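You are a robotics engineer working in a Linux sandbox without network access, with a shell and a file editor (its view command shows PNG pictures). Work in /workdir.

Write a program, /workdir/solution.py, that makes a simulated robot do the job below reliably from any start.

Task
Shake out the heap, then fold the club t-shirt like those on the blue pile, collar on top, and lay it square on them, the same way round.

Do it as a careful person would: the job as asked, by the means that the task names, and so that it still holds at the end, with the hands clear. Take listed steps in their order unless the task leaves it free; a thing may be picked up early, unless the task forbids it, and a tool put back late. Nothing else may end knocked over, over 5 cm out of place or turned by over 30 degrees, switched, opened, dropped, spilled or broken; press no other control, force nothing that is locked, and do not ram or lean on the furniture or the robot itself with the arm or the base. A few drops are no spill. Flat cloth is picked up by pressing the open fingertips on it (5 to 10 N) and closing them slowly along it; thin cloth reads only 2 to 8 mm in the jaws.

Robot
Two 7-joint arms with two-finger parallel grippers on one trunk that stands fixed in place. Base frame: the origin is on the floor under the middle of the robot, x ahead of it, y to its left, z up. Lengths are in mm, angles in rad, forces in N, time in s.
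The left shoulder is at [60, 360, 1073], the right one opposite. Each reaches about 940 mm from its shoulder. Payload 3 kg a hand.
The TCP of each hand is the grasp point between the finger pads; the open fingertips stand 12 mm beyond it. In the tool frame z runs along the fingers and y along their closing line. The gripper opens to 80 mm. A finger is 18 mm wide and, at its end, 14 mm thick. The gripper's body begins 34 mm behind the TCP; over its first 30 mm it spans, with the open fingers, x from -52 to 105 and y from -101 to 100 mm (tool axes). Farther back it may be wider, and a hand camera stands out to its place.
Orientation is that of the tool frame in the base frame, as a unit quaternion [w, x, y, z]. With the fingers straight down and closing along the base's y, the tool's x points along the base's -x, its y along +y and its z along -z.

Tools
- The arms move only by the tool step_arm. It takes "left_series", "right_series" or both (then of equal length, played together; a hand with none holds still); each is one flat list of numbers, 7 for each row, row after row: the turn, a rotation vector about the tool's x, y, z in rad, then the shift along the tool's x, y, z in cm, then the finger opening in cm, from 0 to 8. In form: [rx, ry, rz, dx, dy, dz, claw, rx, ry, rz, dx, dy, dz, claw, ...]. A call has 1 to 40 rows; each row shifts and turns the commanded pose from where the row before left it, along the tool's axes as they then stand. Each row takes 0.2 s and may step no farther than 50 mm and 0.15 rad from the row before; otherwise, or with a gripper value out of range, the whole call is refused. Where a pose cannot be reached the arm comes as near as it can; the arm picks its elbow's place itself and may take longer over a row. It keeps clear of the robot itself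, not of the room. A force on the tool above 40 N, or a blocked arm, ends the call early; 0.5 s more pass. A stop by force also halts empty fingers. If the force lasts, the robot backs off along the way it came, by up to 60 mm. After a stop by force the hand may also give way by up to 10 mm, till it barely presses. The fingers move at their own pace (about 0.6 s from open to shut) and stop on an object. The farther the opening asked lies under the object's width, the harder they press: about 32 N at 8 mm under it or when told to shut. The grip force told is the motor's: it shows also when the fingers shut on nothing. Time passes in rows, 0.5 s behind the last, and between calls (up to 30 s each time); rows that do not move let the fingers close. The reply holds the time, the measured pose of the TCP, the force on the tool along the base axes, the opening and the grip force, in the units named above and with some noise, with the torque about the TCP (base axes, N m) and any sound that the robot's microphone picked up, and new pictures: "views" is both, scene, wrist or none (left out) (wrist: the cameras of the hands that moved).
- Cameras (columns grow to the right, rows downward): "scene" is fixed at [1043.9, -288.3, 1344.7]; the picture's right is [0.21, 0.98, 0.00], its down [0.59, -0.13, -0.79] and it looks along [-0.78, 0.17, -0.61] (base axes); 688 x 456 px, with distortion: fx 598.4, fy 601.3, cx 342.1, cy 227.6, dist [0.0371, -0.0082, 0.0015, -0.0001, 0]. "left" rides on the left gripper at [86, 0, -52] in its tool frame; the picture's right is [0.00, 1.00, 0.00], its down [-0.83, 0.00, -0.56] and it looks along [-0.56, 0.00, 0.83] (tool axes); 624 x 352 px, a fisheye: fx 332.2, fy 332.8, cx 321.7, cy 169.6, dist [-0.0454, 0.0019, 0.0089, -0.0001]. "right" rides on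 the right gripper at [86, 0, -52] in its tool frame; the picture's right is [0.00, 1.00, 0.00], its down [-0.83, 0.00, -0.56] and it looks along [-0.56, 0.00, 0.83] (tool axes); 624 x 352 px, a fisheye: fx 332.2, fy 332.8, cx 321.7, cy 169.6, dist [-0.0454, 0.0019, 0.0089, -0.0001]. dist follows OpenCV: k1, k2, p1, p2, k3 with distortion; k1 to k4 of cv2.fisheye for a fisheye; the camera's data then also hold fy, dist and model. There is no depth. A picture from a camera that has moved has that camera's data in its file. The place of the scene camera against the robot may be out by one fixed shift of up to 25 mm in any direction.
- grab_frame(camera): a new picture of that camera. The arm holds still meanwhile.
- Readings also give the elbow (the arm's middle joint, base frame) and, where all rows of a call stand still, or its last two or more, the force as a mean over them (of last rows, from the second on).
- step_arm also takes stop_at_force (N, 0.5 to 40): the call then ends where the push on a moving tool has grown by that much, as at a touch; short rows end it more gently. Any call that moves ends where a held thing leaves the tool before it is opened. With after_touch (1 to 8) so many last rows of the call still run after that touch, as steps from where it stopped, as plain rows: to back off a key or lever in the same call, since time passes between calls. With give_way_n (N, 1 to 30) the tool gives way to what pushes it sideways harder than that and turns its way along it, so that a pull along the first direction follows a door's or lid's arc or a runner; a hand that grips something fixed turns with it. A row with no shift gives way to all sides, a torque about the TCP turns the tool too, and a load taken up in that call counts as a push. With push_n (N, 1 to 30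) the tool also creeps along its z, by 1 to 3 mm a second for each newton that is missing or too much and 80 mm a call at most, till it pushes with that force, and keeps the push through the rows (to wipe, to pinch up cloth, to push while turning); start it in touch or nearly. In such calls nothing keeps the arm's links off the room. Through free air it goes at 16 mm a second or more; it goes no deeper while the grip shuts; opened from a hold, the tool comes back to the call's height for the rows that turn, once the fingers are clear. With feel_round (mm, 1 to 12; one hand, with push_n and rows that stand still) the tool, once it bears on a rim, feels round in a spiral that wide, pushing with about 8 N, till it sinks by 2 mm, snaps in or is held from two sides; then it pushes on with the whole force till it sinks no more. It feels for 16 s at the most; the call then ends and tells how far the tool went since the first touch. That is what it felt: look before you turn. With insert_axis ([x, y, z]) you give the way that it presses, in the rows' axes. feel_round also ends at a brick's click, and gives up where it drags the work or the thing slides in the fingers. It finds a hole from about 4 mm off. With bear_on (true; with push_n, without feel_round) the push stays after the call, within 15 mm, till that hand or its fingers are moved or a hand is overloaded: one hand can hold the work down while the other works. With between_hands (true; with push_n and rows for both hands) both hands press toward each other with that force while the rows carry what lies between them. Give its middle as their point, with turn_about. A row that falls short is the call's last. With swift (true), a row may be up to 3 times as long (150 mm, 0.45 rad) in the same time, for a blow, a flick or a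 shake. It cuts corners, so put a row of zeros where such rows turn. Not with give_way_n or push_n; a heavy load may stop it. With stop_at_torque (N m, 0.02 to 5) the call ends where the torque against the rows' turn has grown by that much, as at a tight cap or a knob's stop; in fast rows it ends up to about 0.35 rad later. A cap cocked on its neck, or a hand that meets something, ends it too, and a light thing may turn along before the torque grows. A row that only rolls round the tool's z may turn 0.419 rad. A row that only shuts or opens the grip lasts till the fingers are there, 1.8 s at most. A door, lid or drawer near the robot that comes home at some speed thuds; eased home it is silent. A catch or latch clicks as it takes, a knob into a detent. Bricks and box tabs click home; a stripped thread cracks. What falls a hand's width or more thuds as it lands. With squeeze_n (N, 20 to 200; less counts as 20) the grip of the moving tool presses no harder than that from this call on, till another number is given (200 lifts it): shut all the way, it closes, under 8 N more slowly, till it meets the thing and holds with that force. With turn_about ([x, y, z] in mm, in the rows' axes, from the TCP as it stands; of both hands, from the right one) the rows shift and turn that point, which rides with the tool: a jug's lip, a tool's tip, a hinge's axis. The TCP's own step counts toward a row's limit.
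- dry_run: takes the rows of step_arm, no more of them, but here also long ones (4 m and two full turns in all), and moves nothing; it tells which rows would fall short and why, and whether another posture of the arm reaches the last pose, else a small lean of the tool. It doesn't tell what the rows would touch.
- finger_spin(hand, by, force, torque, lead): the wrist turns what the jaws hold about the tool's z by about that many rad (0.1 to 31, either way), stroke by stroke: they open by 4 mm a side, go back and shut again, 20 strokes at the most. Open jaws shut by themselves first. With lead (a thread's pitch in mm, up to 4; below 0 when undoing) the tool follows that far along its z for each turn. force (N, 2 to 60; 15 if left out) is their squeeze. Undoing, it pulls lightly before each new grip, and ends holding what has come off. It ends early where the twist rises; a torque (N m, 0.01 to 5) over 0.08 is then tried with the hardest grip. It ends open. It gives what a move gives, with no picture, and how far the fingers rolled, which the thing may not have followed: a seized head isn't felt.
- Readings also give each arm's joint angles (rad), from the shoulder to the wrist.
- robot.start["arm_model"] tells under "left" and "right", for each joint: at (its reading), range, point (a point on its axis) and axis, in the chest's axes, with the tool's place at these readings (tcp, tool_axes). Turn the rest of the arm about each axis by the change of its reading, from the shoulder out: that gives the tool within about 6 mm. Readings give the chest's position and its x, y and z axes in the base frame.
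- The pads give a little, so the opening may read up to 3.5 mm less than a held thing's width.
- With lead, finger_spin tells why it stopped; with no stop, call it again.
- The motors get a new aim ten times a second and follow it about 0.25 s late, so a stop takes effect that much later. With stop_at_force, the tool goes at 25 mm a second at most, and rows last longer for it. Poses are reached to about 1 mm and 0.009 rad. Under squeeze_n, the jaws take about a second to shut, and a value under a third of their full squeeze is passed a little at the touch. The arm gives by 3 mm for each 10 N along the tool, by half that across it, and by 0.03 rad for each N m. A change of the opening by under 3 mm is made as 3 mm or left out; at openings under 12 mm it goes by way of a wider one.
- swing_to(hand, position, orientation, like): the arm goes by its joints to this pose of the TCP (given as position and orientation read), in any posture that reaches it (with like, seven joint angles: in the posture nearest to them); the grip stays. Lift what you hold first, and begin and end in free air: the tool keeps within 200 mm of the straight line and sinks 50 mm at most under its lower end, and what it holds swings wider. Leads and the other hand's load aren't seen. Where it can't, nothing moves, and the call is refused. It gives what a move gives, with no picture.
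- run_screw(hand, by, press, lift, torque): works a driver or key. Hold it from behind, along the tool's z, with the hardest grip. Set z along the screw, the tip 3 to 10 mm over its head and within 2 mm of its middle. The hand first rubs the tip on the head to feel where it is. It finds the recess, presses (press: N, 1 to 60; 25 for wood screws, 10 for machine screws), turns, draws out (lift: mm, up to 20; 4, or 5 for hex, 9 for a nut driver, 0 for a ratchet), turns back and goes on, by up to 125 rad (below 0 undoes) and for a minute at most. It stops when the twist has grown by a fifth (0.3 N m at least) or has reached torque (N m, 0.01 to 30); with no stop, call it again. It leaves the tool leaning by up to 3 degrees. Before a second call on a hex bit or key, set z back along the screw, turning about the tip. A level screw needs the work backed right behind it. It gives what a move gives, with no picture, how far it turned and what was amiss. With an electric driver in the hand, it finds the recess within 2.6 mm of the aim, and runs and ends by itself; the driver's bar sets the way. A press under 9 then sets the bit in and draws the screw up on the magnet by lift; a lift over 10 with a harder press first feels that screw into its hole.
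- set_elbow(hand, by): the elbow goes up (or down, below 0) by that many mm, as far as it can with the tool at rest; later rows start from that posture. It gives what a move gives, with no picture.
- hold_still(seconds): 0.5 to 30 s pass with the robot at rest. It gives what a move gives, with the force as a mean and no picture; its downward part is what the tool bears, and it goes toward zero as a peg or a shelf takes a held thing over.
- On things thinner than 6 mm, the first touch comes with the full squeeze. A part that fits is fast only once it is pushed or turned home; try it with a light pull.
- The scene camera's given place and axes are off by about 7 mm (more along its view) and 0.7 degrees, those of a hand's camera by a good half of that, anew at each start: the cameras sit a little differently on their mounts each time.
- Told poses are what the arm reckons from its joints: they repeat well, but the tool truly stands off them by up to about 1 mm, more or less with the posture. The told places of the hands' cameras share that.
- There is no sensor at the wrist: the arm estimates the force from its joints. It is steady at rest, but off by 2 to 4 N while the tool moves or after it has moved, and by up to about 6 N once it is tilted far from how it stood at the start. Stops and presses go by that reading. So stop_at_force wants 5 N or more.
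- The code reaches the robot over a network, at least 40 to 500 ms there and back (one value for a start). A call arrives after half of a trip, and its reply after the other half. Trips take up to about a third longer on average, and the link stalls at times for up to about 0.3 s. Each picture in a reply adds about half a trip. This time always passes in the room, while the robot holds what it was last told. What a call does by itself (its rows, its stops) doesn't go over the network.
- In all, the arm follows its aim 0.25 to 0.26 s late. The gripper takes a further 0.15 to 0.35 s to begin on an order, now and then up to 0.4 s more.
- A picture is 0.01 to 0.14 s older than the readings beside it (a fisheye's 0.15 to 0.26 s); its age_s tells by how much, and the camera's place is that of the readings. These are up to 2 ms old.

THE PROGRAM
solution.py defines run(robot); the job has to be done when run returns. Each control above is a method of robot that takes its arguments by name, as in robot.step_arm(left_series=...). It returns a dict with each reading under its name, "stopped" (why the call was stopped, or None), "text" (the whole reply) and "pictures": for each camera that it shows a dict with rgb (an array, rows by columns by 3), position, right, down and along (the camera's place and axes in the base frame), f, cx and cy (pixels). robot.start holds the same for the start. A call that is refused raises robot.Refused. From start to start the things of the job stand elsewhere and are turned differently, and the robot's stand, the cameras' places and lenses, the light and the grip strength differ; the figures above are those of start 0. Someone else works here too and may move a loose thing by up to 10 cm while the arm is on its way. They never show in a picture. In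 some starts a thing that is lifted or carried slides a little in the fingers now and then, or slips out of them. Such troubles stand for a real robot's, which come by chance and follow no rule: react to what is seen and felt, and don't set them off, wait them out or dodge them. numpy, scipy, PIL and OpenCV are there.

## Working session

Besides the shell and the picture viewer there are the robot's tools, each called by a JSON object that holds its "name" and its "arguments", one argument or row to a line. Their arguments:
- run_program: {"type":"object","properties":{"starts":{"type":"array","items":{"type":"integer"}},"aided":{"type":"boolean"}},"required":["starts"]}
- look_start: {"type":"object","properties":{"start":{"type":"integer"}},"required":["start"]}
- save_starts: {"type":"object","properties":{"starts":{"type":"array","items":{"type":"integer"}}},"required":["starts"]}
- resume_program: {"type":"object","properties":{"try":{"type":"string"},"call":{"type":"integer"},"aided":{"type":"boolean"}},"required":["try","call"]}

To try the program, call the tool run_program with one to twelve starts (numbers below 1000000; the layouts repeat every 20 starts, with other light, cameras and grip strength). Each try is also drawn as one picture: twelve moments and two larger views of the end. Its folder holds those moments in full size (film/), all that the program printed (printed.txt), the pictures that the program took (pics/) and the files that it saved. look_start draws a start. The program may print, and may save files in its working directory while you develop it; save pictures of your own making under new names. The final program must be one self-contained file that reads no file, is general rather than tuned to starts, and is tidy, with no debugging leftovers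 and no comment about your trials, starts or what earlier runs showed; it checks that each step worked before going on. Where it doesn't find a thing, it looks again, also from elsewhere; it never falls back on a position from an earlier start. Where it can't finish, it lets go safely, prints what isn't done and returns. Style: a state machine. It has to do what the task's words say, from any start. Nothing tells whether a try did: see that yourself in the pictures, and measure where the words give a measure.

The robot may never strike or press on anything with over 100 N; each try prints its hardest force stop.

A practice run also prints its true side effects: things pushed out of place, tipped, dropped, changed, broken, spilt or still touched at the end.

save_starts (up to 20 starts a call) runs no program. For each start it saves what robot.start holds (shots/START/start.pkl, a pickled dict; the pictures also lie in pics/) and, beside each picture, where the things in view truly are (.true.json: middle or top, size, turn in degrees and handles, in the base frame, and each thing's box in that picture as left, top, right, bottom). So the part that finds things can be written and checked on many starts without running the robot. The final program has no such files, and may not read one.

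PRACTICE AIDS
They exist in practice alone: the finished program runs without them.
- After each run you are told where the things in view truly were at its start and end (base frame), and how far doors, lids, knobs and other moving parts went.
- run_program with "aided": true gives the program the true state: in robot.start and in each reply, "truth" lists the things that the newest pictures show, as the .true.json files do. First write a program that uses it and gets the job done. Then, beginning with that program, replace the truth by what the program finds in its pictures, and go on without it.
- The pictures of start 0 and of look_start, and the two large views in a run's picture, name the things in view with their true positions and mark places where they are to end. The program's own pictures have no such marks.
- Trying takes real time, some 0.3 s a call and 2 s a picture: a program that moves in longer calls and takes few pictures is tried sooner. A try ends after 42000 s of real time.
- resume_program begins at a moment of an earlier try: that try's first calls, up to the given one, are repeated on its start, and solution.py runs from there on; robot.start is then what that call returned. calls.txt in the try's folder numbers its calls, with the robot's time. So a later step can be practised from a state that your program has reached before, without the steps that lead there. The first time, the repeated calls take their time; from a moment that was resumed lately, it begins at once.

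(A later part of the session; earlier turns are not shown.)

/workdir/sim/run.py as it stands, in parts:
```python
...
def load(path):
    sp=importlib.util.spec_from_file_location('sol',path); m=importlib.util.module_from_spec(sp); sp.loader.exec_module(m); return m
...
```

```bash
cd /workdir; cat sim/cloth.py; cat sim/fake.py; cat sim/run.py sim/kin.py tools/geo.py tools/mont.py
```

```text
import numpy as np, cv2
from scipy.spatial import Delaunay
from jit import Arena
ORG=np.array([600.,0,740])
# half pattern (x across, y from the hem up), mm
PAT=dict(hem=(185,0),pit=(185,300),cuff=(215,272),tip=(280,368),sh=(175,440),neck=(52,482),fd=48,bd=12)
def pattern(h,P=PAT):
    def line(a,b,first=False):
        a,b=np.array(a,float),np.array(b,float); n=max(1,round(np.linalg.norm(b-a)/h)); return [a+(b-a)*k/n for k in range(0 if first else 1,n+1)]
    side=line(P['hem'],P['pit'],True)+line(P['pit'],P['cuff']); cuff=line(P['cuff'],P['tip'])[:-1]; top=line(P['tip'],P['sh'],True)+line(P['sh'],P['neck'])
    m=lambda L:[p*[-1,1] for p in L[::-1]]
    UV=[];PAN=[];TRI=[];TP=[];seam={}
    for pan,depth in((1,P['fd']),(-1,P['bd'])):
        t=np.linspace(0,np.pi,400); c=np.c_[P['neck'][0]*np.cos(t),P['neck'][1]-depth*np.sin(t)]; s=np.r_[0,np.cumsum(np.linalg.norm(np.diff(c,axis=0),axis=1))]
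        n=round(s[-1]/h); neck=[c[np.searchsorted(s,s[-1]*k/n)] for k in range(1,n)]
        hem=line((-P['hem'][0],0),P['hem'])[:-1]
        parts=[(side,1),(cuff,0),(top,1),(neck,0),(m(top),1),(m(cuff),0),(m(side),1),(hem,0)]
        B=np.array([p for L,_ in parts for p in L]); S=[f for L,f in parts for _ in L]; poly=B.astype(np.float32)
        G=np.array([((i+.5*(j%2))*h,j*h*.866) for j in range(60) for i in range(-40,41)])
        G=G[[cv2.pointPolygonTest(poly,(float(a),float(b)),True)>.55*h for a,b in G]]
        Q=np.r_[B,G]
        for it in range(12):
            T=Delaunay(Q).simplices; T=T[[cv2.pointPolygonTest(poly,tuple(map(float,Q[t].mean(0))),True)>.1*h for t in T]]
            if it<11:
                acc=np.zeros_like(Q); cnt=np.zeros(len(Q))
                for a,b in((0,1),(1,2),(2,0),(1,0),(2,1),(0,2)): np.add.at(acc,T[:,a],Q[T[:,b]]); np.add.at(cnt,T[:,a],1)
                Q[len(B):]=(acc/np.maximum(cnt,1)[:,None])[len(B):]
        ids=[]
        for k,p in enumerate(Q):
            key=tuple(np.round(p,2)) if k<len(B) and S[k] else None
            if key in seam: ids.append(seam[key]); continue
            if key: seam[key]=len(UV)
            ids.append(len(UV)); UV.append(p); PAN.append(0 if key else pan)
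        T=np.array(ids)[T]; TRI+=list(T if pan>0 else T[:,::-1]); TP+=[pan]*len(T)
    UV,PAN,TRI,TP=map(np.array,(UV,PAN,TRI,TP)); keep=(PAN[TRI]!=0).any(1)|(TP>0)
    return UV,PAN,TRI[keep],TP[keep]
def integrate():
    for i in range(NV):
        p=X[i]; XP[i]=p
        if W[i]>0.0: X[i]=p+(V[i]*DAMP+F[i]*DT)*DT
        else: X[i]=p+KV[i]
def bend():
    for i in range(NV): F[i]=vec(0.0,0.0,-9810.0)
    for h in range(NH):
        k=h*4; i1=H[k]; i2=H[k+1]; i3=H[k+2]; i4=H[k+3]
        x3=X[i3]; x4=X[i4]; e=x4-x3; a3=X[i1]-x3; a4=a3-e; b3=X[i2]-x3; b4=b3-e
        n1=cross(a3,a4); n2=cross(b4,b3); q1=1.0/max(sq(n1),NMIN); q2=1.0/max(sq(n2),NMIN); l=sqrt(sq(e)+1.0); s=sqrt(q1*q2)
        th=sqrt(max(2.0-2.0*dot(n1,n2)/sqrt((sq(n1)+0.01)*(sq(n2)+0.01)),0.0))
        sn=dot(cross(n1,n2),e)*s/l
        if th<0.3: th=sn
        elif sn<0.0: th=-th
        n1=n1*q1; n2=n2*q2; u1=n1*l; u2=n2*l; u3=(dot(a4,e)*n1+dot(b4,e)*n2)/l; u4=-(u1+u2+u3)
        rate=dot(u1,V[i1])+dot(u2,V[i2])+dot(u3,V[i3])+dot(u4,V[i4])
        f=HK[h]*th-BDAMP*rate/(sq(u1)+sq(u2)+sq(u3)+sq(u4)+0.001)
        F[i1]+=f*u1; F[i2]+=f*u2; F[i3]+=f*u3; F[i4]+=f*u4
        if AIR>0.0:
            n1=n1/sqrt(sq(n1)+1e-12); f=dot(n1,V[i1]); F[i1]-=n1*f*abs(f)*AIR; f=dot(n1,V[i2]); F[i2]-=n1*f*abs(f)*AIR
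def stretch():
    for k in range(NE):
        i=E[k+k]; j=E[k+k+1]; a=X[i]; b=X[j]; d=b-a; l=sqrt(sq(d)+1e-6); c=l-EL[k]; wi=W[i]; wj=W[j]
        c=max(c,0.0)+min(c,0.0)*COMP+dot(d,d-XP[j]+XP[i])/l*EDAMP
        d=d*(c/(l*(wi+wj+1e-6))); X[i]=a+d*wi; X[j]=b-d*wj
def prims(mode):
    if mode==0:
        for t in range(NT): k=t*3; C[t]=(X[T[k]]+X[T[k+1]]+X[T[k+2]])*0.33333
    else:
        for t in range(NE): C[t]=(X[E[t+t]]+X[E[t+t+1]])*0.5
def broad(mode,n):
    lo=X[0]; hi=lo
    for i in range(NV): lo=min(lo,X[i]); hi=max(hi,X[i])
    r=RT
    if mode==1: r=RE
    inv=1.0/r; lo=lo-r*1.01; p=(hi-lo)*inv; nx=floor(x(p))+2; ny=floor(y(p))+2; nc=nx*ny*(floor(z(p))+2); r=r*r
    if nc>990000 or nc<1: return -1
    for c in range(nc+2): CS[c]=0
    for t in range(n):
        p=(C[t]-lo)*inv; c=(floor(z(p))*ny+floor(y(p)))*nx+floor(x(p)); CI[t]=c; CS[c+2]+=1
    for c in range(nc): CS[c+2]+=CS[c+1]
    for t in range(n):
        c=CI[t]; k=CS[c+1]; CS[c+1]=k+1; SI[k]=t; SP[k]=C[t]
    m=0; cnt=NV
    if mode==1: cnt=n
    for i in range(cnt):
        q=X[i]; first=0; a=i
        if mode==1: q=SP[i]; first=i+1; a=SI[i]
        p=(q-lo)*inv; c0=(floor(z(p))*ny+floor(y(p)))*nx+floor(x(p))
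        for dz in range(-1,2):
            for dy in range(-1,2):
                c=c0+(dz*ny+dy)*nx
                for k in range(max(CS[c-1],first),CS[c+2]):
                    if sq(SP[k]-q)<r: PL[m]=a*16384+SI[k]; m+=1
        if m>1900000: break
    return m
def narrow(mode,wide,n,m):
    """wide=1: PL -> candidates; wide=0: candidates -> contacts (appended from m)"""
    tt=TGEO; stamp=IP[0]
    if wide==1: tt=TBROAD
    for k in range(n):
        if wide==1: key=PL[k]
        else: key=CL[k+mode*400000]
        a=key>>14; b=key&16383
        if mode==0:
            i0=a; b=b*3; i1=T[b]; i2=T[b+1]; i3=T[b+2]
            if i0==i1 or i0==i2 or i0==i3: continue
            o=X[i1]; e1=X[i2]-o; e2=X[i3]-o; d=X[i0]-o
        else:
            i0=E[a+a]; i1=E[a+a+1]; i2=E[b+b]; i3=E[b+b+1]
            if i0==i2 or i0==i3 or i1==i2 or i1==i3: continue
            o=X[i0]; e1=o-X[i1]; d=X[i2]; e2=X[i3]-d; d=o-d
        nn=cross(e1,e2); q=sq(nn)
        if q<PARAL: continue
        g=nn/q; s=dot(cross(d,e2),g); t=dot(cross(e1,d),g)
        if mode==0: out=max(max(-s,-t),s+t-1.0)
        else: out=max(abs(s-0.5),abs(t-0.5))-0.5
        if out>0.6: continue
        if mode==0: w0=1.0; w1=s+t-1.0; w2=-s; w3=-t
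        else: w0=1.0-s; w1=s; w2=t-1.0; w3=-t
        nn=nn/sqrt(q); dist=dot(nn,d); rv=(V[i0]*w0+V[i1]*w1+V[i2]*w2+V[i3]*w3)*tt
        if wide==1:
            if out<0.2+sqrt(sq(rv))*INVH and abs(dist)<THICK+2.0+abs(dot(rv,nn))*1.2 and m<399000: CL[m+mode*400000]=key; m+=1
        elif out<0.06 and abs(dist)<THICK+0.8+abs(dot(rv,nn))*1.2 and m<99000:
            sg=1
            if dist<0.0: sg=0
            if mode==1 and a>b: key=b*16384+a
            key=key*2+mode; hs=(((key*40503)>>7)+key*7&524287)*2
            if HT[hs]==key and HT[hs+1]>>1>=stamp-2 and abs(dist)<THICK: sg=HT[hs+1]&1
            HT[hs]=key; HT[hs+1]=stamp*2+sg
            if sg==0: nn=-nn
            q=w0*w0*W[i0]+w1*w1*W[i1]+w2*w2*W[i2]+w3*w3*W[i3]
            if q>0.1:
                b=m*4; KI[b]=i0; KI[b+1]=i1; KI[b+2]=i2; KI[b+3]=i3; KW[m]=vec(w0,w1,w2,w3); KN[m]=nn; KQ[m]=1.0/q; m+=1
    return m
def contacts(n):
    for m in range(n):
        b=m*4; i0=KI[b]; i1=KI[b+1]; i2=KI[b+2]; i3=KI[b+3]; ww=KW[m]; w0=x(ww); w1=y(ww); w2=z(ww); w3=w(ww); nn=KN[m]
        p0=X[i0]; p1=X[i1]; p2=X[i2]; p3=X[i3]; d=(p1-p0)*w1+(p2-p0)*w2+(p3-p0)*w3; c=THICK-dot(d,nn)
        if c>0.0:
            d=(p0-XP[i0])*w0+(p1-XP[i1])*w1+(p2-XP[i2])*w2+(p3-XP[i3])*w3; vn=dot(d,nn); d=d-nn*vn
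            c=min(c,max(-vn,0.0)+min(c*0.15,0.1))
            d=(nn*c-d*min(1.0,MUC*c/sqrt(sq(d)+1e-12)))*KQ[m]
            X[i0]=p0+d*w0*W[i0]; X[i1]=p1+d*w1*W[i1]; X[i2]=p2+d*w2*W[i2]; X[i3]=p3+d*w3*W[i3]
def boxes(n):
    for b in range(n):
        k=b*8; c=BX[k]+BX[k+5]; BX[k]=c; ax=BX[k+1]; ay=BX[k+2]; az=BX[k+3]; hf=BX[k+4]; mv=BX[k+5]; mu=x(BX[k+6]); rr=sq(hf)
        for i in range(NV):
            p=X[i]; d=p-c
            if sq(d)>rr: continue
            l=vec(dot(d,ax),dot(d,ay),dot(d,az)); q=hf-abs(l)
            if z(q)<=0.0 or x(q)<=0.0 or y(q)<=0.0 or W[i]==0.0: continue
            pen=z(q); nn=az; s=z(l)
            if x(q)<pen: pen=x(q); nn=ax; s=x(l)
            if y(q)<pen: pen=y(q); nn=ay; s=y(l)
            if s<0.0: nn=-nn
            d=p-XP[i]-mv; vn=dot(d,nn); d=d-nn*vn; pen=min(pen,max(-vn,0.0)+0.1)
            X[i]=p+nn*pen-d*min(1.0,mu*pen/sqrt(sq(d)+1e-12))
def finish():
    for i in range(NV): V[i]=max(min((X[i]-XP[i])*IDT,4000.0),-4000.0)
def raster(n,wd,ht):
    for t in range(n):
        k=t*3; a=RP[RT3[k]]; b=RP[RT3[k+1]]; c=RP[RT3[k+2]]; lo=min(min(a,b),c); hi=max(max(a,b),c)
        if z(lo)<5.0 or x(lo)<-3000.0: continue
        e1=b-a; e2=c-a; det=x(e1)*y(e2)-y(e1)*x(e2)
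        if abs(det)<1e-5: continue
        det=1.0/det
        for j in range(max(floor(y(lo))+1,0),min(floor(y(hi))+1,ht)):
            for i in range(max(floor(x(lo))+1,0),min(floor(x(hi))+1,wd)):
                dx=i-x(a); dy=j-y(a); s=(dx*y(e2)-dy*x(e2))*det; u=(x(e1)*dy-y(e1)*dx)*det
                if s>=0.0 and u>=0.0 and s+u<=1.0:
                    d=z(a+e1*s+e2*u); k=j*wd+i
                    if d<z(ZB[k]): ZB[k]=vec(s,u,d,flt(t))
class Cloth:
    def __init__(s,h=17.,c=16.,seam=0.3,thick=2.2,mu=0.5,dt=1e-3,damp=1.0,air=0.0,comp=0.15,pat=PAT,ee=True):
        s.UV,s.PAN,s.T,s.TP=UV,PAN,T,TP=pattern(h,pat); s.pat=pat; s.dt=dt; s.ee=ee; s.thick=thick; nv=len(UV); A=s.A=Arena(); ed={}
        for t,p in zip(T,TP):
            for k in range(3): ed.setdefault((min(t[k],t[k-1]),max(t[k],t[k-1])),[]).append((t[k-1],t[k],t[k-2],p))
        E=np.array(list(ed)); E=E[np.random.default_rng(0).permutation(len(E))]; s.E=E; H=[];HK=[]
        area=lambda a,b,c:abs((UV[b]-UV[a])[0]*(UV[c]-UV[a])[1]-(UV[b]-UV[a])[1]*(UV[c]-UV[a])[0])/2
        av=sum(area(*t) for t in T)/nv
        for L in ed.values():
            if len(L)==2:
                (a,b,w1,p1),(_,_,w2,p2)=L; H.append((w1,w2,a,b)); HK.append(9810*c**3/av*np.sum((UV[a]-UV[b])**2)/(area(a,b,w1)+area(a,b,w2))*(1 if p1==p2 else seam))
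        o=np.random.default_rng(0).permutation(len(H)); H=np.array(H)[o]; HK=np.array(HK)[o]
        for n in 'X XP V F KV'.split(): A.new(n,'v',nv)
        A.new('W','f',np.ones(nv)); A.new('H','i',H); A.new('HK','f',HK); A.new('E','i',E); s.EL=np.linalg.norm(UV[E[:,0]]-UV[E[:,1]],axis=1); A.new('EL','f',s.EL); A.new('T','i',T)
        for n,k,m in [('C','v',16384),('SP','v',16384),('CI','i',16384),('SI','i',16384),('CS','i',1000000),('PL','i',2000000),('CL','i',800000),('HT','i',1048576),('IP','i',8),('KI','i',400000),('KW','v',100000),('KN','v',100000),('KQ','f',100000),('BX','v',256),('RP','v',60000),('RT3','i',300000),('ZB','v',1400000)]: A.new(n,k,m)
        A.K.update(NV=nv,NH=len(H),NE=len(E),NT=len(T),DT=dt,IDT=1/dt,DAMP=1-damp*dt,NMIN=(h*h*.4)**2,BDAMP=40.0,AIR=float(air),COMP=comp,EDAMP=0.05,RT=h*.62+4,RE=h*1.1,TGEO=4*dt,TBROAD=12*dt,PARAL=(h*h*.12)**2,INVH=1/h,THICK=thick,MUC=mu)
        for f in(integrate,bend,stretch,prims,broad,narrow,contacts,boxes,finish,raster): setattr(s,f.__name__,A.compile(f))
        s.nb=0; s.key={k+sg:int(np.argmin(np.linalg.norm(UV-np.array(pat[k])*[m,1],axis=1))) for k in('hem','pit','cuff','tip','sh','neck') for sg,m in(('+',1),('-',-1))}
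    @property
    def X(s): return s.A.X[:,:3]+ORG
    def set(s,X): s.A.X[:,:3]=X-ORG; s.A.V[:]=0; s.A.HT[:]=0
    def flat(s,centre,heading,face_up,z=742.5):
        """heading: direction hem -> collar, degrees"""
        a=np.radians(heading); u=np.array([np.cos(a),np.sin(a),0]); r=np.array([u[1],-u[0],0]); f=1 if face_up else -1
        s.set(np.r_[centre[:2],z]+np.outer(s.UV[:,0]*f,r)+np.outer(s.UV[:,1]-s.pat['neck'][1]/2,u)+np.outer(s.PAN*f*1.2,[0,0,1]))
    def set_boxes(s,B):
        """(centre at the block's start, axes (columns), half, shift in the block, mu)"""
        s.nb=len(B)
        for b,(c,R,hf,mv,mu) in enumerate(B):
            k=s.A.BX[8*b:8*b+8]; k[0,:3]=c-ORG; k[1:4,:3]=R.T; k[4,:3]=hf; k[5,:3]=np.asarray(mv)/12; k[6,0]=mu
    def block(s):
        """twelve steps"""
        s.prims(0); m=s.broad(0,len(s.T)); assert m>=0,'cloth blew up'; nt=s.narrow(0,1,m,0); ne=0
        if s.ee: s.prims(1); ne=s.narrow(1,1,s.broad(1,len(s.E)),0)
        for g in range(3):
            s.A.IP[0]+=1; n=s.narrow(1,0,ne,s.narrow(0,0,nt,0))
            for k in range(4):
                s.bend()
                s.integrate(); s.stretch(); s.stretch(); s.contacts(n); s.boxes(s.nb); s.finish()
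        s.stat=(nt,ne,n)
TABLE=(np.array([815.,105,690]),np.eye(3),np.array([386.,626,51.1]),np.zeros(3),0.5)
FLOOR=(np.array([600.,0,-100]),np.eye(3),np.array([1500.,1500,101]),np.zeros(3),0.5)
def quick(c,view,size=400,scale=.5,centre=None):
    X=c.X; m=X.mean(0) if centre is None else centre; R={'top':[[0,-1,0],[-1,0,0],[0,0,-1]],'x':[[0,-1,0],[0,0,-1],[1,0,0]],'y':[[-1,0,0],[0,0,-1],[0,-1,0]]}[view]
    P=(X-m)@np.array(R,float).T; A=c.A; A.RP[:len(P),:3]=P*[scale,scale,1]+[size/2,size/2,3000]; A.RT3[:c.T.size]=c.T.ravel(); Z=A.ZB[:size*size]; Z[:]=[0,0,1e9,-1]; c.raster(len(c.T),size,size)
    t=Z[:,3].astype(int); n=np.cross(P[c.T[:,1]]-P[c.T[:,0]],P[c.T[:,2]]-P[c.T[:,0]]); n/=np.linalg.norm(n,axis=1)[:,None]+1e-9
    col=np.where((c.TP>0)[:,None],[230,150,70],[150,190,90]); col=np.where((n[:,2]>0)[:,None],col*[.4,.4,2.5],col); sh=.35+.65*abs(n@[.3,.3,.9])
    return np.where((t>=0)[:,None],np.clip(col*sh[:,None],0,255)[t],235).astype(np.uint8).reshape(size,size,3)
if __name__=='__main__':
    import time,sys; sys.path.insert(0,'../tools'); from mont import mont
    ims=[]
    for cb in (12.,20.):
        c=Cloth(c=cb); print(len(c.UV),len(c.E),len(c.T)); c.flat(np.array([700,0]),0,True); c.set_boxes([TABLE]); A=c.A
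        for i in range(20): c.block()
        ims.append(quick(c,'top')); g=np.linalg.norm(c.UV-[45,440],axis=1)<14; A.W[g]=0; t=time.time()
        for i in range(350):
            A.KV[g,:3]=[0,0,.3*(i<180)]; c.block()
        print('lift',(time.time()-t)/4.2,c.stat,'hang',np.ptp(c.X[:,2]),abs(A.V).max()); ims+=[quick(c,'x'),quick(c,'y')]; t=time.time()
        for i in range(250):
            A.KV[g,:3]=[0,0,-.2]; c.block()
        A.W[:]=1
        for i in range(100): c.block()
        print('heap',(time.time()-t)/4.2,c.stat,c.X[:,2].max()-740,abs(A.V).max()); ims+=[quick(c,'top'),quick(c,'x')]
    mont(ims,'../view/a.png',5)
"""Stand-in for the simulated robot, on my own cloth model."""
import numpy as np, cv2, pickle, json, os, sys, collections
sys.path.insert(0,'/workdir/tools')
from scipy.spatial.transform import Rotation as Rot
from cloth import *; from kin import *; from geo import project
HANDS=('left','right'); BL=0.012
CAM_P=np.array([86.,0,-52]); CAM_R=np.array([[0,1,0],[-.8273,0,-.5617],[-.5617,0,.8273]]).T
def Rz(a): return rodr(np.array([0,0,1.]),a)
def texture(P):
    top=P['neck'][1]; T=np.zeros((2,560,700,3),np.uint8); T[:]=(50,92,146); px=lambda L:np.int32([(350+a,top-b) for a,b in L]); f=T[0]
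    for L in([(-75,142),(0,135),(75,142),(75,156),(0,163),(-75,156)],[(-4,120),(4,120),(7,140),(4,190),(-4,190),(-7,140)],[(-28,188),(0,182),(28,188),(28,197),(-28,197)]): cv2.fillPoly(f,[px(L)],(215,170,65))
    t=np.zeros((30,230),np.uint8); cv2.putText(t,'HARBOUR FLYERS',(2,24),0,.85,255,3); t=cv2.resize(t,(180,28))[::-1]; f[int(top)-238:int(top)-210,260:440][t>100]=(205,205,205)
    for k,d in((0,P['fd']),(1,P['bd'])): cv2.ellipse(T[k],(350,int(top)),(int(P['neck'][0]+11),int(d+11)),0,180,360,(42,76,120),10)
< truncated lines 248-337 >
...=900 or a.press<-25): B.append((o[0],n[1],n[2]+2,n[0]-o[0],.5))
        mv=np.r_[s.board[:2]-b0[:2],0]; B+=[(c0-mv,R,hf+1.1,mv,.7) for c0,R,hf in s.pile_boxes()]
        s.calm=0 if near or np.abs(mv).max()>0 and (np.linalg.norm(X[:,:2]-s.board[:2],axis=1)<200).any() else s.calm+1
        if s.calm<60: c.set_boxes(B); c.block(); s.awake_t+=BL
        else: A.V[:]=0
        s.t+=BL
        if s.out and int(s.t/1.5)>=len(s.film): s.film.append(s.overview())
    def wait(s,t):
        for i in range(int(round(t/BL))): s.tick()
    def plan(s,kw):
        out={}
        for h in HANDS:
            if kw.get(h+'_series') is not None:
                p,R=s.H[h].cmd; q=s.H[h].q; out[h]=[]; rows=np.array(kw[h+'_series'],float).reshape(-1,7); k=3 if kw.get('swift') else 1
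                if not 0<len(rows)<=40: raise Refused('rows')
                for r in rows:
                    if not kw.get('dry') and(np.linalg.norm(r[3:6])>5*k+1e-6 or np.linalg.norm(r[:3])>.15*k+1e-6 or not 0<=r[6]<=8): raise Refused(f'row too long {r}')
                    p=p+R@r[3:6]*10; R=R@Rot.from_rotvec(r[:3]).as_matrix(); q0=q; q,ep,er=ARMS[h].ik(q,p,R); got=(p,R) if ep<2 and er<.02 else ARMS[h].fk(q)[:2]
                    out[h].append((got,r[6]*10,q,(p,R),ep,er,np.abs(q-q0).max(),np.linalg.norm(r[3:6])*10))
        if len({len(v) for v in out.values()})!=1: raise Refused('lengths')
        return out
    def step_arm(s,**kw):
        P=s.plan(kw); s.wait(s.lat/2); stop=None; F0={h:s.H[h].F.copy() for h in P}; n=len(next(iter(P.values()))); sf=kw.get('stop_at_force'); off={h:np.zeros(3) for h in P}
        if kw.get('push_n'):
            for i in range(250):
                for h in P:
                    a=s.H[h]; d=np.clip((kw['push_n']-a.F[2])*.03,-.2,.2)*a.R[:,2]; off[h]+=d; a.aim=(a.aim[0]+d,a.aim[1])
                s.tick()
                if all(abs(s.H[h].F[2]-kw['push_n'])<2 for h in P): break
        for k in range(n):
            m=int(max([17]+[P[h][k][6]/2.2/BL for h in P]+[P[h][k][7]/25/BL for h in P if sf])); A0={h:s.H[h].aim for h in P}; rv={}
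            for h in P:
                got,g,q,cmd,ep,er,_,l=P[h][k]; a=s.H[h]; a.q=q; a.cmd=(got[0]+off[h],got[1]); rv[h]=Rot.from_matrix(A0[h][1].T@got[1]).as_rotvec()
                if l==0 and abs(g-a.gcmd)>3 and not rv[h].any(): m=max(m,int((.5+abs(g-a.gap)/133)/BL))
                a.gcmd=g
                if ep>4 or er>.04: s.say(f'short {h} call {s.calls+1}',f'row {k} by {ep:.0f} mm {er:.2f} rad at {np.round(cmd[0])} q {np.round(q,2)}')
            cl=clearance(s.H['left'].q,s.H['right'].q)
            if cl<15: s.say(f'arms close call {s.calls+1}',f'row {k} {cl:.0f}')
            for h in P:
                b=ARMS[h].balls(s.H[h].q)
                if (b[:,1]-b[:,3]).min()<-560 or (b[:,1]+b[:,3]).max()>760: s.say(f'shelf {h} call {s.calls+1}',f'row {k}')
            for j in range(1,m+1):
                for h in P: s.H[h].aim=(A0[h][0]+(P[h][k][0][0]+off[h]-A0[h][0])*j/m,A0[h][1]@rodr(rv[h]/(np.linalg.norm(rv[h])+1e-12),np.linalg.norm(rv[h])*j/m))
                s.tick()
                for h in P:
                    f=np.linalg.norm(s.H[h].F-F0[h])
                    if sf and f>sf: stop=f'stopped in row {k+1} ({h} hand): the force on the tool changed by as much as was asked'
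                    if np.linalg.norm(s.H[h].F)>40: stop=f'stopped in row {k+1} ({h} hand): the force on the tool passed its limit'; s.say('force stop',h)
                if stop: break
            if stop:
                for h in P: a=s.H[h]; a.aim=a.cmd=(a.p.copy(),a.R.copy())
                break
        s.wait(.5); v=kw.get('views'); r=s.reply((['scene'] if v in('scene','both') else [])+(list(P) if v in('wrist','both') else [])); r['stopped']=stop; return r
    def dry_run(s,**kw):
        P=s.plan(dict(kw,dry=True)); return {'text':str({h:[k for k,r in enumerate(v) if r[4]>3] for h,v in P.items()})}
    def grab_frame(s,camera): s.wait(s.lat/2); return s.reply([camera])
    def hold_still(s,seconds): s.wait(seconds+s.lat/2); return s.reply([])
    def reply(s,cams):
        r={'stopped':None,'text':'','t':round(s.t,1),'pictures':{}}; s.calls+=s.t>0
        for h,a in s.H.items():
            q=Rot.from_matrix(a.R).as_quat(); r.update({h+'_position':np.round(a.p+s.rng.normal(0,.3,3),1).tolist(),h+'_orientation':np.round(q[[3,0,1,2]],3).tolist(),h+'_contact_force':np.round(a.F+s.rng.normal(0,1.5,3),1).tolist(),h+'_finger_gap':round(a.gap,1),h+'_grip_force':30. if a.gcmd<a.gap-1 or a.gcmd==0 else 0.,h+'_joint angles':np.round(a.q,3).tolist()})
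        for k in cams:
            cam=dict(s.d['pictures'][k]); true=dict(cam)
            if k!='scene':
                a=s.H[k]
                for D,p,R in((cam,a.p+a.R@CAM_P,a.R@CAM_R),(true,a.p+a.R@(CAM_P+a.ce[0]),a.R@CAM_R@a.ce[1])): D.update(position=p,right=R[:,0],down=R[:,1],along=R[:,2])
            cam['rgb']=s.render(true,k); r['pictures'][k]=cam
            if s.out: cv2.imwrite(f'{s.out}/{s.calls:03d}_{k}.png',cam['rgb'][...,::-1]); json.dump({a:(b.tolist() if isinstance(b,np.ndarray) else b) for a,b in cam.items() if a!='rgb'},open(f'{s.out}/{s.calls:03d}_{k}.json','w'))
        X=s.c.X; K=s.c.key; f=lambda v:np.round(v).tolist()
        r['truth']=[{'name':'club t-shirt','centre':f(X.mean(0)),'top_z':f(X[:,2].max()),'own_corners':[f(X[K[k]]) for k in('hem-','hem+','tip+','tip-')],'neck':f((X[K['neck+']]+X[K['neck-']])/2)},{'name':'shirt board','centre':f(np.r_[s.board[:2],747]),'yaw':float(np.degrees(s.board[2])-90)}]
        s.snap.append(X.astype(np.float32))
        if s.t>0: s.wait(s.lat/2*(1+len(cams)))
        return r
    def render(s,cam,name,size=None):
        ht,wd=size or cam['rgb'].shape[:2]; c=s.c; A=c.A; X=c.X; V=[X]; T=[c.T]; col=[np.zeros((len(c.T),3))]; n=len(X); eye=np.asarray(cam['position']); pb=s.pile_boxes()
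        M=[(pb[0],(95,103,108)),((pb[1][0],pb[1][1],pb[1][2]),(-1,0,0))]
        for h,a in s.H.items():
            hb=s.hand_boxes(a); M+=[(b,(70,68,70)) for b in hb[:2]]+[((a.p+a.R@[0,sg*(a.gap/2+20),-28],a.R,np.array([9,12,12.])),(190,190,195)) for sg in(-1,1)]
            if h!=name:
                M+=[(b,(205,203,205)) for b in hb[2:]]; P=ARMS[h].fk(a.q)[2]
                for u,v in((P[0],P[2]),(P[3],P[4]),(P[4],P[6])):
                    z=(v-u)/np.linalg.norm(v-u); x=np.cross(z,[.1,.2,.97]); x/=np.linalg.norm(x); M.append((((u+v)/2,np.c_[x,np.cross(z,x),z],np.array([48,48,np.linalg.norm(v-u)/2+45])),(215,213,215)))
        for b,k in M: v,t=boxmesh(*b); V.append(v); T.append(t+n); n+=len(v); col.append(np.tile(k,(len(t),1)))
        V,T,col=map(np.concatenate,(V,T,col)); A.RP[:n,:2]=project(cam,V); A.RP[:n,2]=np.linalg.norm(V-eye,axis=1); A.RT3[:T.size]=T.ravel(); Z=A.ZB[:ht*wd]; Z[:]=[0,0,1e9,-1]; c.raster(len(T),wd,ht)
        if name not in s.rays:
            u,v=np.meshgrid((np.arange(wd)-cam['cx'])/cam['f'],(np.arange(ht)-cam['cy'])/cam['fy']); r=np.hypot(u,v)+1e-9; k=cam['dist']; th=r.copy()
            for i in range(6): th=r/(1+k[0]*th**2+k[1]*th**4+(k[2]*th**6+k[3]*th**8 if cam['model']=='fisheye' else 0))
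            if cam['model']!='fisheye': th=np.arctan(th)
            s.rays[name]=np.stack([u/r*np.sin(th),v/r*np.sin(th),np.cos(th)],-1).reshape(-1,3)
        D=s.rays[name]@np.array([cam['right'],cam['down'],cam['along']]); d=(740-eye[2])/np.minimum(D[:,2],-1e-6); P=eye+D*d[:,None]; on=(P[:,0]>430)&(P[:,0]<1200)&(P[:,1]>-520)&(P[:,1]<730)
        im=np.where(on[:,None],[185.,142,100],np.where(D[:,2:]<-.4,[110.,55,25],[85,88,95])); k=np.where((Z[:,3]>=0)&((Z[:,2]<d)|~on))[0]; t=Z[k,3].astype(int); w=np.c_[1-Z[k,0]-Z[k,1],Z[k,:2]]
        N=np.cross(V[T[:,1]]-V[T[:,0]],V[T[:,2]]-V[T[:,0]]); N/=np.linalg.norm(N,axis=1)[:,None]+1e-9; n=N[t]; rgb=col[t].astype(float); cl=t<len(c.T); inside=(n*D[k]).sum(1)>0; n[inside]*=-1
        uv=(c.UV[c.T[t[cl]]]*w[cl,:,None]).sum(1); rgb[cl]=s.tex[((c.TP[t[cl]]<0)|inside[cl]).astype(int),np.clip(uv[:,1],0,559).astype(int),(uv[:,0]+350).astype(int)]
        m=rgb[:,0]<0; l=((V[T[t[m]]]*w[m,:,None]).sum(1)-pb[1][0])@pb[1][1]; rgb[m]=s.tex[0,(l[:,0]+c.pat['neck'][1]-122).astype(int),(350-l[:,1]).astype(int)]
        im[k]=rgb*(.62+.4*np.clip(n@[-.3,.3,.9],-.5,1))[:,None]; dep=np.minimum(np.where(on,d,3000),Z[:,2]).reshape(ht,wd).astype(np.float32); dep=np.minimum(dep,3000)
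        ao=1-.4*np.clip(cv2.GaussianBlur(np.clip(dep-cv2.erode(dep,np.ones((5,5)))-6,0,15),(0,0),1.5)/15,0,1); im=cv2.GaussianBlur((im.reshape(ht,wd,3)*ao[...,None]*s.gain).astype(np.float32),(0,0),.9)
        return np.clip(im+s.rng.normal(0,2.5,im.shape),0,255).astype(np.uint8)
    def overview(s):
        e=np.array([1500,0,1750.]); a=np.array([620,0,900.])-e; a/=np.linalg.norm(a); r=np.array([0,1.,0])
        im=s.render(dict(position=e,along=a,right=r,down=np.cross(a,r),f=330,fy=330,cx=160,cy=130,dist=[0]*5,model='radial'),'over',(260,320))[...,::-1].copy(); return im
    def score(s):
        X=s.c.X; l=(X[:,:2]-s.board[:2])@Rz(s.board[2])[:2,:2]; K=s.c.key; d=s.board-s.home
        return dict(t=round(s.t),awake=round(s.awake_t),lo=np.round(l.min(0)+[122,107.5]).tolist(),hi=np.round(l.max(0)-[122,107.5]).tolist(),z=np.round([X[:,2].min()-795,X[:,2].max()-795]).tolist(),neck=np.round((l[K['neck+']]+l[K['neck-']])/2).tolist(),board=np.round([d[0],d[1],np.degrees(d[2])]).tolist())
    def save_film(s,path,cols=8,a=0,b=None,n=40):
        from mont import mont
        I=list(range(len(s.film)))[int(a/1.5):None if b is None else int(b/1.5)]; I=I[::(len(I)+n-1)//n]; mont([s.film[i] for i in I],path,cols,.75,[f'{i*1.5:.0f}' for i in I])
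import sys,time,importlib.util; sys.path.insert(0,'/workdir/sim')
from fake import *
def load(path):
    sp=importlib.util.spec_from_file_location('sol',path); m=importlib.util.module_from_spec(sp); sp.loader.exec_module(m); return m
CL=dict(c=16.,seam=.6,comp=.12)
if __name__=='__main__':
    st=int(sys.argv[2]); seed=int(sys.argv[3]) if len(sys.argv)>3 else st; out=f'/workdir/fruns/{st}_{seed}'; os.system(f'rm -rf {out}')
    r=Fake(st,seed,out,**CL); r.heap(seed); t=time.time()
    try: load(sys.argv[1]).run(r)
    finally: print('real',round(time.time()-t),r.score()); r.save_film(out+'/film.png'); pickle.dump((r.snap,r.film),open(out+'/snap.pkl','wb'))
import numpy as np, pickle
from scipy.spatial.transform import Rotation as Rot
MODEL=pickle.load(open('/workdir/shots/0/start.pkl','rb'))['arm_model']; CHEST=np.array([0,0,1073.])
def rodr(a,t):
    K=np.array([[0,-a[2],a[1]],[a[2],0,-a[0]],[-a[1],a[0],0]]); return np.eye(3)+np.sin(t)*K+(1-np.cos(t))*K@K
class Arm:
    def __init__(s,h):
        m=MODEL[h]; s.at=np.array(m['at']); s.P=np.array(m['point'])+CHEST; s.ax=np.array(m['axis']); s.ax/=np.linalg.norm(s.ax,axis=1)[:,None]
        s.tcp=np.array(m['tcp'])+CHEST; s.R0=Rot.from_matrix(np.array(m['tool_axes']).T).as_matrix(); s.lo,s.hi=np.array(m['range']).T
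    def fk(s,q):
        R=np.eye(3); t=np.zeros(3); P=np.empty((7,3)); A=np.empty((7,3))
        for i in range(7):
            P[i]=R@s.P[i]+t; A[i]=R@s.ax[i]; Q=rodr(A[i],q[i]-s.at[i]); R=Q@R; t=Q@(t-P[i])+P[i]
        return R@s.tcp+t,R@s.R0,P,A
    def ik(s,q,p,R,n=25):
        q=np.array(q,float)
        for it in range(n):
            p0,R0,P,A=s.fk(q); e=np.r_[(p-p0)/300,Rot.from_matrix(R@R0.T).as_rotvec()]
            if np.abs(e).max()<5e-4 and it: break
            J=np.r_[np.cross(A,p0-P).T/300,A.T]; w=np.clip(np.minimum(q-s.lo,s.hi-q)/.25,.05,1); Jw=J*w
            Ji=w[:,None]*(Jw.T@np.linalg.inv(Jw@Jw.T+2e-3*np.eye(6))); g=np.zeros(7)
            if it==0: g[2]=-.08*q[2]; g+=.5*(np.maximum(s.lo+.3-q,0)-np.maximum(q-s.hi+.3,0))
            dq=Ji@e+g-Ji@(J@g); q=np.clip(q+dq*min(1,.3/np.abs(dq).max()),s.lo,s.hi); q[3]=max(q[3],.5)
        p0,R0,P,A=s.fk(q); return q,np.linalg.norm(p-p0),Rot.from_matrix(R@R0.T).magnitude()
    def balls(s,q):
        p,R,P,A=s.fk(q); B=[]
        for a,b,r in((P[0],P[2],65),(P[2],P[3],65),(P[3],P[4],60),(P[4],P[6]-R[:,2]*0,55),(p-R[:,2]*280,p-R[:,2]*120,50)):
            B+=[np.r_[a+(b-a)*u,r] for u in np.linspace(0,1,6)]
        B+=[np.r_[p+R@[0,y,-66],34] for y in(-68,-34,0,34,68)]+[np.r_[p+R@[80,0,-58],28],np.r_[p+R@[45,0,-66],30],np.r_[p+R@[0,0,-12],22]]
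        return np.array(B)
ARMS={h:Arm(h) for h in('left','right')}
def clearance(ql,qr):
    a,b=ARMS['left'].balls(ql),ARMS['right'].balls(qr); return (np.linalg.norm(a[:,None,:3]-b[None,:,:3],axis=2)-a[:,3,None]-b[:,3]).min()
import numpy as np, cv2, json, pickle
def project(cam, P):
    P=np.asarray(P,float); d=P-np.asarray(cam['position'])
    x=d@np.asarray(cam['right']); y=d@np.asarray(cam['down']); z=d@np.asarray(cam['along'])
    k=cam['dist']
    if cam['model']=='fisheye':
        r=np.hypot(x,y)+1e-9; th=np.arctan2(r,z); t2=th*th
        s=th*(1+t2*(k[0]+t2*(k[1]+t2*(k[2]+t2*k[3]))))/r
        u,v=x*s,y*s; ok=th<1.25
    else:
        zz=np.maximum(z,1e-3); a,b=x/zz,y/zz; r2=a*a+b*b; g=1+r2*(k[0]+r2*(k[1]+r2*k[4]))
        u=a*g+2*k[2]*a*b+k[3]*(r2+2*a*a); v=b*g+k[2]*(r2+2*b*b)+2*k[3]*a*b; ok=(z>1)&(r2<1.2)
    U=np.where(ok,cam['f']*u+cam['cx'],-1e4); V=np.where(ok,cam['fy']*v+cam['cy'],-1e4)
    return np.stack([U,V],-1)
def ortho(cam,z=740,x0=250,x1=1150,y0=-700,y1=800,s=2.0):
    # picture: up = +x, left = +y
    xs=np.arange(x1,x0,-s); ys=np.arange(y1,y0,-s)
    X,Y=np.meshgrid(xs,ys,indexing='ij')
    uv=project(cam,np.stack([X,Y,np.full_like(X,z)],-1)).astype(np.float32)
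    return cv2.remap(np.ascontiguousarray(cam['rgb'][...,::-1]),uv[...,0],uv[...,1],cv2.INTER_LINEAR)
def grid(im,x1=1150,y1=800,s=2.0,step=100):
    im=im.copy()
    for x in range(0,1500,step):
        r=int((x1-x)/s)
        if 0<=r<im.shape[0]:
            cv2.putText(im,str(x),(0,r),0,0.35,(255,255,255),1)
            for y in range(-1000,1000,step):
                c=int((y1-y)/s); cv2.drawMarker(im,(c,r),(255,255,255),0,5,1)
    for y in range(-1000,1000,step):
        c=int((y1-y)/s); cv2.putText(im,str(y),(c-12,10),0,0.35,(255,255,255),1)
    return im
def load(png):
    cam=json.load(open(png[:-4]+'.json')); cam['rgb']=cv2.imread(png)[...,::-1].copy(); return cam
import sys, cv2, numpy as np
def mont(files, out, cols, scale=1.0, labels=None):
    ims=[cv2.imread(f) if isinstance(f,str) else f for f in files]
    ims=[cv2.resize(i,None,fx=scale,fy=scale,interpolation=cv2.INTER_AREA if scale<1 else cv2.INTER_CUBIC) for i in ims]
    h=max(i.shape[0] for i in ims); w=max(i.shape[1] for i in ims)
    rows=(len(ims)+cols-1)//cols
    M=np.zeros((rows*h,cols*w,3),np.uint8)
    for k,i in enumerate(ims):
        y,x=k//cols*h,k%cols*w
        M[y:y+i.shape[0],x:x+i.shape[1]]=i
        t=labels[k] if labels else (files[k].split('/')[-1][:-4] if isinstance(files[k],str) else str(k))
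        cv2.putText(M,str(t),(x+3,y+14),0,0.5,(0,0,0),3); cv2.putText(M,str(t),(x+3,y+14),0,0.5,(0,255,255),1)
    cv2.imwrite(out,M)
if __name__=='__main__':
    mont(sys.argv[4:],sys.argv[1],int(sys.argv[2]),float(sys.argv[3]))
```

```bash
cd /workdir; ls runs/*; cat runs/005_start6/printed.txt | head -60; python3 -c "
import json;print(json.dumps(json.load(open('shots/0/pics/000_scene.true.json')),indent=0)[:3000])"
```

```text
runs/002_start3:
pics

runs/003_start3:
calls.txt
film
film.png
pics
printed.txt
solution.py

runs/004_start0:
calls.txt
film
film.png
pics
printed.txt
solution.py

runs/004_start1:
calls.txt
film
film.png
pics
printed.txt
solution.py

runs/004_start2:
calls.txt
film
film.png
pics
printed.txt
solution.py

runs/004_start3:
calls.txt
film
film.png
pics
printed.txt
solution.py

runs/005_start6:
calls.txt
film
film.png
pics
printed.txt
solution.py

runs/005_start9:
calls.txt
film
film.png
pics
printed.txt
solution.py
    folded club t-shirt [637.0, 82.0, 786.0] -75.0
    folded club t-shirt [635.0, 92.0, 765.0] -77.0
    shirt board [634.0, 83.0, 747.0] -76.0
[view] t=2.8 real=9 stop=None
     left [615.4, 198.9, 1166.4] F [1.2, 1.9, -2.6] gap 80.1 0.0 q [0.234, 0.384, 0.005, 1.258, 0.11, 1.929, 0.257]
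     right [456.6, -395.0, 1102.9] F [0.3, -0.6, 0.7] gap 80.1 0.0 q [-0.089, -0.483, 0.0, 2.475, 0.0, 1.152, -0.089]
    folded club t-shirt [637.0, 82.0, 786.0] -75.0
    folded club t-shirt [635.0, 92.0, 765.0] -77.0
    shirt board [634.0, 83.0, 747.0] -76.0
[above] t=6.8 real=19 stop=None
     left [501.9, 52.2, 772.0] F [-0.5, -0.5, -1.1] gap 80.1 0.1 q [0.543, 0.529, 0.056, 2.229, -0.084, 0.387, 0.915]
     right [456.7, -395.0, 1102.9] F [1.1, -1.5, 0.5] gap 80.1 0.1 q [-0.087, -0.483, 0.0, 2.475, 0.0, 1.152, -0.087]
[touch] t=8.3 real=24 stop=stopped in row 3 (left hand): the force on the tool changed by as much as was asked; the commanded pose now lies on the row's line, as far along as the tool got
     left [501.9, 52.0, 767.6] F [-0.3, -0.3, 0.3] gap 79.8 0.0 q [0.545, 0.541, 0.056, 2.225, -0.082, 0.379, 0.915]
     right [456.6, -395.0, 1103.0] F [1.2, -1.0, 0.1] gap 80.1 0.0 q [-0.087, -0.483, 0.0, 2.475, 0.0, 1.152, -0.089]
[press] t=9.2 real=30 stop=None
     left [502.0, 49.8, 767.6] F [-1.3, 3.1, 6.7] gap 79.4 0.1 q [0.545, 0.545, 0.058, 2.222, -0.084, 0.377, 0.911]
     right [456.5, -395.0, 1103.0] F [1.3, -1.3, 0.3] gap 80.1 0.0 q [-0.087, -0.483, 0.0, 2.475, 0.0, 1.152, -0.087]
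[slid] t=13.2 real=59 stop=None
     left [479.8, 479.4, 767.6] F [1.8, -4.3, 16.5] gap 79.8 0.0 q [-0.412, 0.386, 0.096, 2.567, -0.18, 0.187, -0.145]
     right [456.5, -395.1, 1103.0] F [0.2, -1.2, 0.1] gap 80.1 0.1 q [-0.087, -0.483, 0.0, 2.475, 0.0, 1.152, -0.087]
[view] t=16.9 real=71 stop=None
     left [615.9, 200.9, 1157.5] F [1.0, 0.6, -3.2] gap 80.1 0.0 q [-0.073, 0.403, 0.41, 1.292, -0.01, 1.899, 0.339]
     right [456.7, -395.4, 1102.8] F [0.0, -1.0, -0.5] gap 80.1 0.0 q [-0.089, -0.485, 0.0, 2.475, 0.0, 1.152, -0.087]
    folded club t-shirt [614.0, 395.0, 786.0] -113.0
    folded club t-shirt [614.0, 403.0, 765.0] -116.0
[press] t=21.6 real=86 stop=None
     left [480.1, 480.2, 767.6] F [-3.5, -0.1, 8.7] gap 79.8 0.0 q [-0.429, 0.387, 0.108, 2.562, -0.209, 0.199, -0.124]
     right [456.4, -395.0, 1103.0] F [0.3, -0.4, -1.1] gap 80.1 0.2 q [-0.087, -0.483, 0.0, 2.475, 0.0, 1.152, -0.087]
[slid] t=23.0 real=96 stop=stopped in row 3 (left hand): the force on the tool passed its limit at 40 N (the readings are from after the stop); the commanded pose is now the measured one
     left [481.8, 469.9, 767.2] F [-0.6, -1.9, 1.4] gap 80.1 0.0 q [-0.401, 0.384, 0.105, 2.569, -0.202, 0.188, -0.087]
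     right [456.6, -394.9, 1103.0] F [0.0, -2.2, -1.1] gap 80.1 0.1 q [-0.087, -0.483, 0.0, 2.475, 0.0, 1.152, -0.087]
[view] t=26.7 real=106 stop=None
     left [615.9, 199.6, 1166.2] F [0.6, 0.1, -3.5] gap 80.1 0.1 q [-0.084, 0.408, 0.429, 1.264, -0.019, 1.92, 0.349]
     right [456.8, -395.2, 1102.8] F [-0.8, -2.2, -0.8] gap 80.1 0.0 q [-0.087, -0.485, 0.0, 2.475, 0.0, 1.152, -0.087]
    folded club t-shirt [618.0, 389.0, 786.0] -111.0
    folded club t-shirt [618.0, 394.0, 765.0] -113.0
{
"time_s": 0.0,
"things": [
{
"name": "club t-shirt",
"centre": [
621.0,
-220.0,
775.0
],
"corners": [
[
583.0,
-305.0,
750.0
],
[
730.0,
-288.0,
744.0
],
[
649.0,
-120.0,
746.0
],
[
524.0,
-154.0,
750.0
]
],
"top_z": 868.0,
"own_corners": [
[
702.0,
-225.0,
742.0
],
[
626.0,
-243.0,
741.0
],
[
604.0,
-122.0,
741.0
],
[
682.0,
-293.0,
743.0
]
],
"lies_open": 0.17,
"neck": [
530.0,
-167.0,
741.0
],
"box": [
243,
315,
414,
457
]
},
{
"name": "folded club t-shirt",
"centre": [
639.0,
104.0,
786.0
],
"size": [
215.0,
244.0,
21.0
],
"yaw": -105.0,
"tilt": 0,
"foot_top_z": [
776.0,
796.0
],
"box": [
501,
287,
692,
458
]
},
{
"name": "folded club t-shirt",
"centre": [
637.0,
106.0,
765.0
],
"size": [
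215.0,
244.0,
21.0
],
"yaw": -108.0,
"tilt": 0,
"foot_top_z": [
753.0,
777.0
],
"box": [
505,
361,
692,
459
]
},
{
"name": "shirt board",
"centre": [
636.0,
106.0,
747.0
],
"size": [
260.0,
300.0,
15.0
],
"yaw": -106.0,
"tilt": 0,
"foot_top_z": [
740.0,
755.0
],
"box": [
468,
285,
692,
459
]
},
{
"name": "parts box",
"centre": [
458.0,
-678.0,
1120.0
],
"size": [
90.0,
80.0,
60.0
],
"yaw": 178.0,
"tilt": 0,
"foot_top_z": [
1090.0,
1150.0
]
},
{
"name": "parts box",
"centre": [
462.0,
-685.0,
1060.0
],
"size": [
90.0,
80.0,
60.0
],
"yaw": -174.0,
"tilt": 0,
"foot_top_z": [
1030.0,
1090.0
]
},
{
"name": "parts box",
"centre": [
452.0,
-683.0,
1012.0
],
"size": [
110.0,
70.0,
35.0
],
"yaw": -177.0,
"tilt": 0,
"foot_top_z": [
995.0,
1030.0
]
},
{
"name": "parts box",
"centre": [
461.0,
-677.0,
972.0
],
"size": [
130.0,
80.0,
45.0
],
"yaw": -177.0,
"tilt": 0,
"foot_top_z": [
950.0,
995.0
]
},
{
"name": "parts box",
"centre": [
685.0,
-681.0,
1050.0
],
"size": [
90.0,
80.0,
60.0
],
"yaw": -178.0,
"tilt": 0,
"foot_top_z": [
1020.0,
1080.0
]
}
]
}
```

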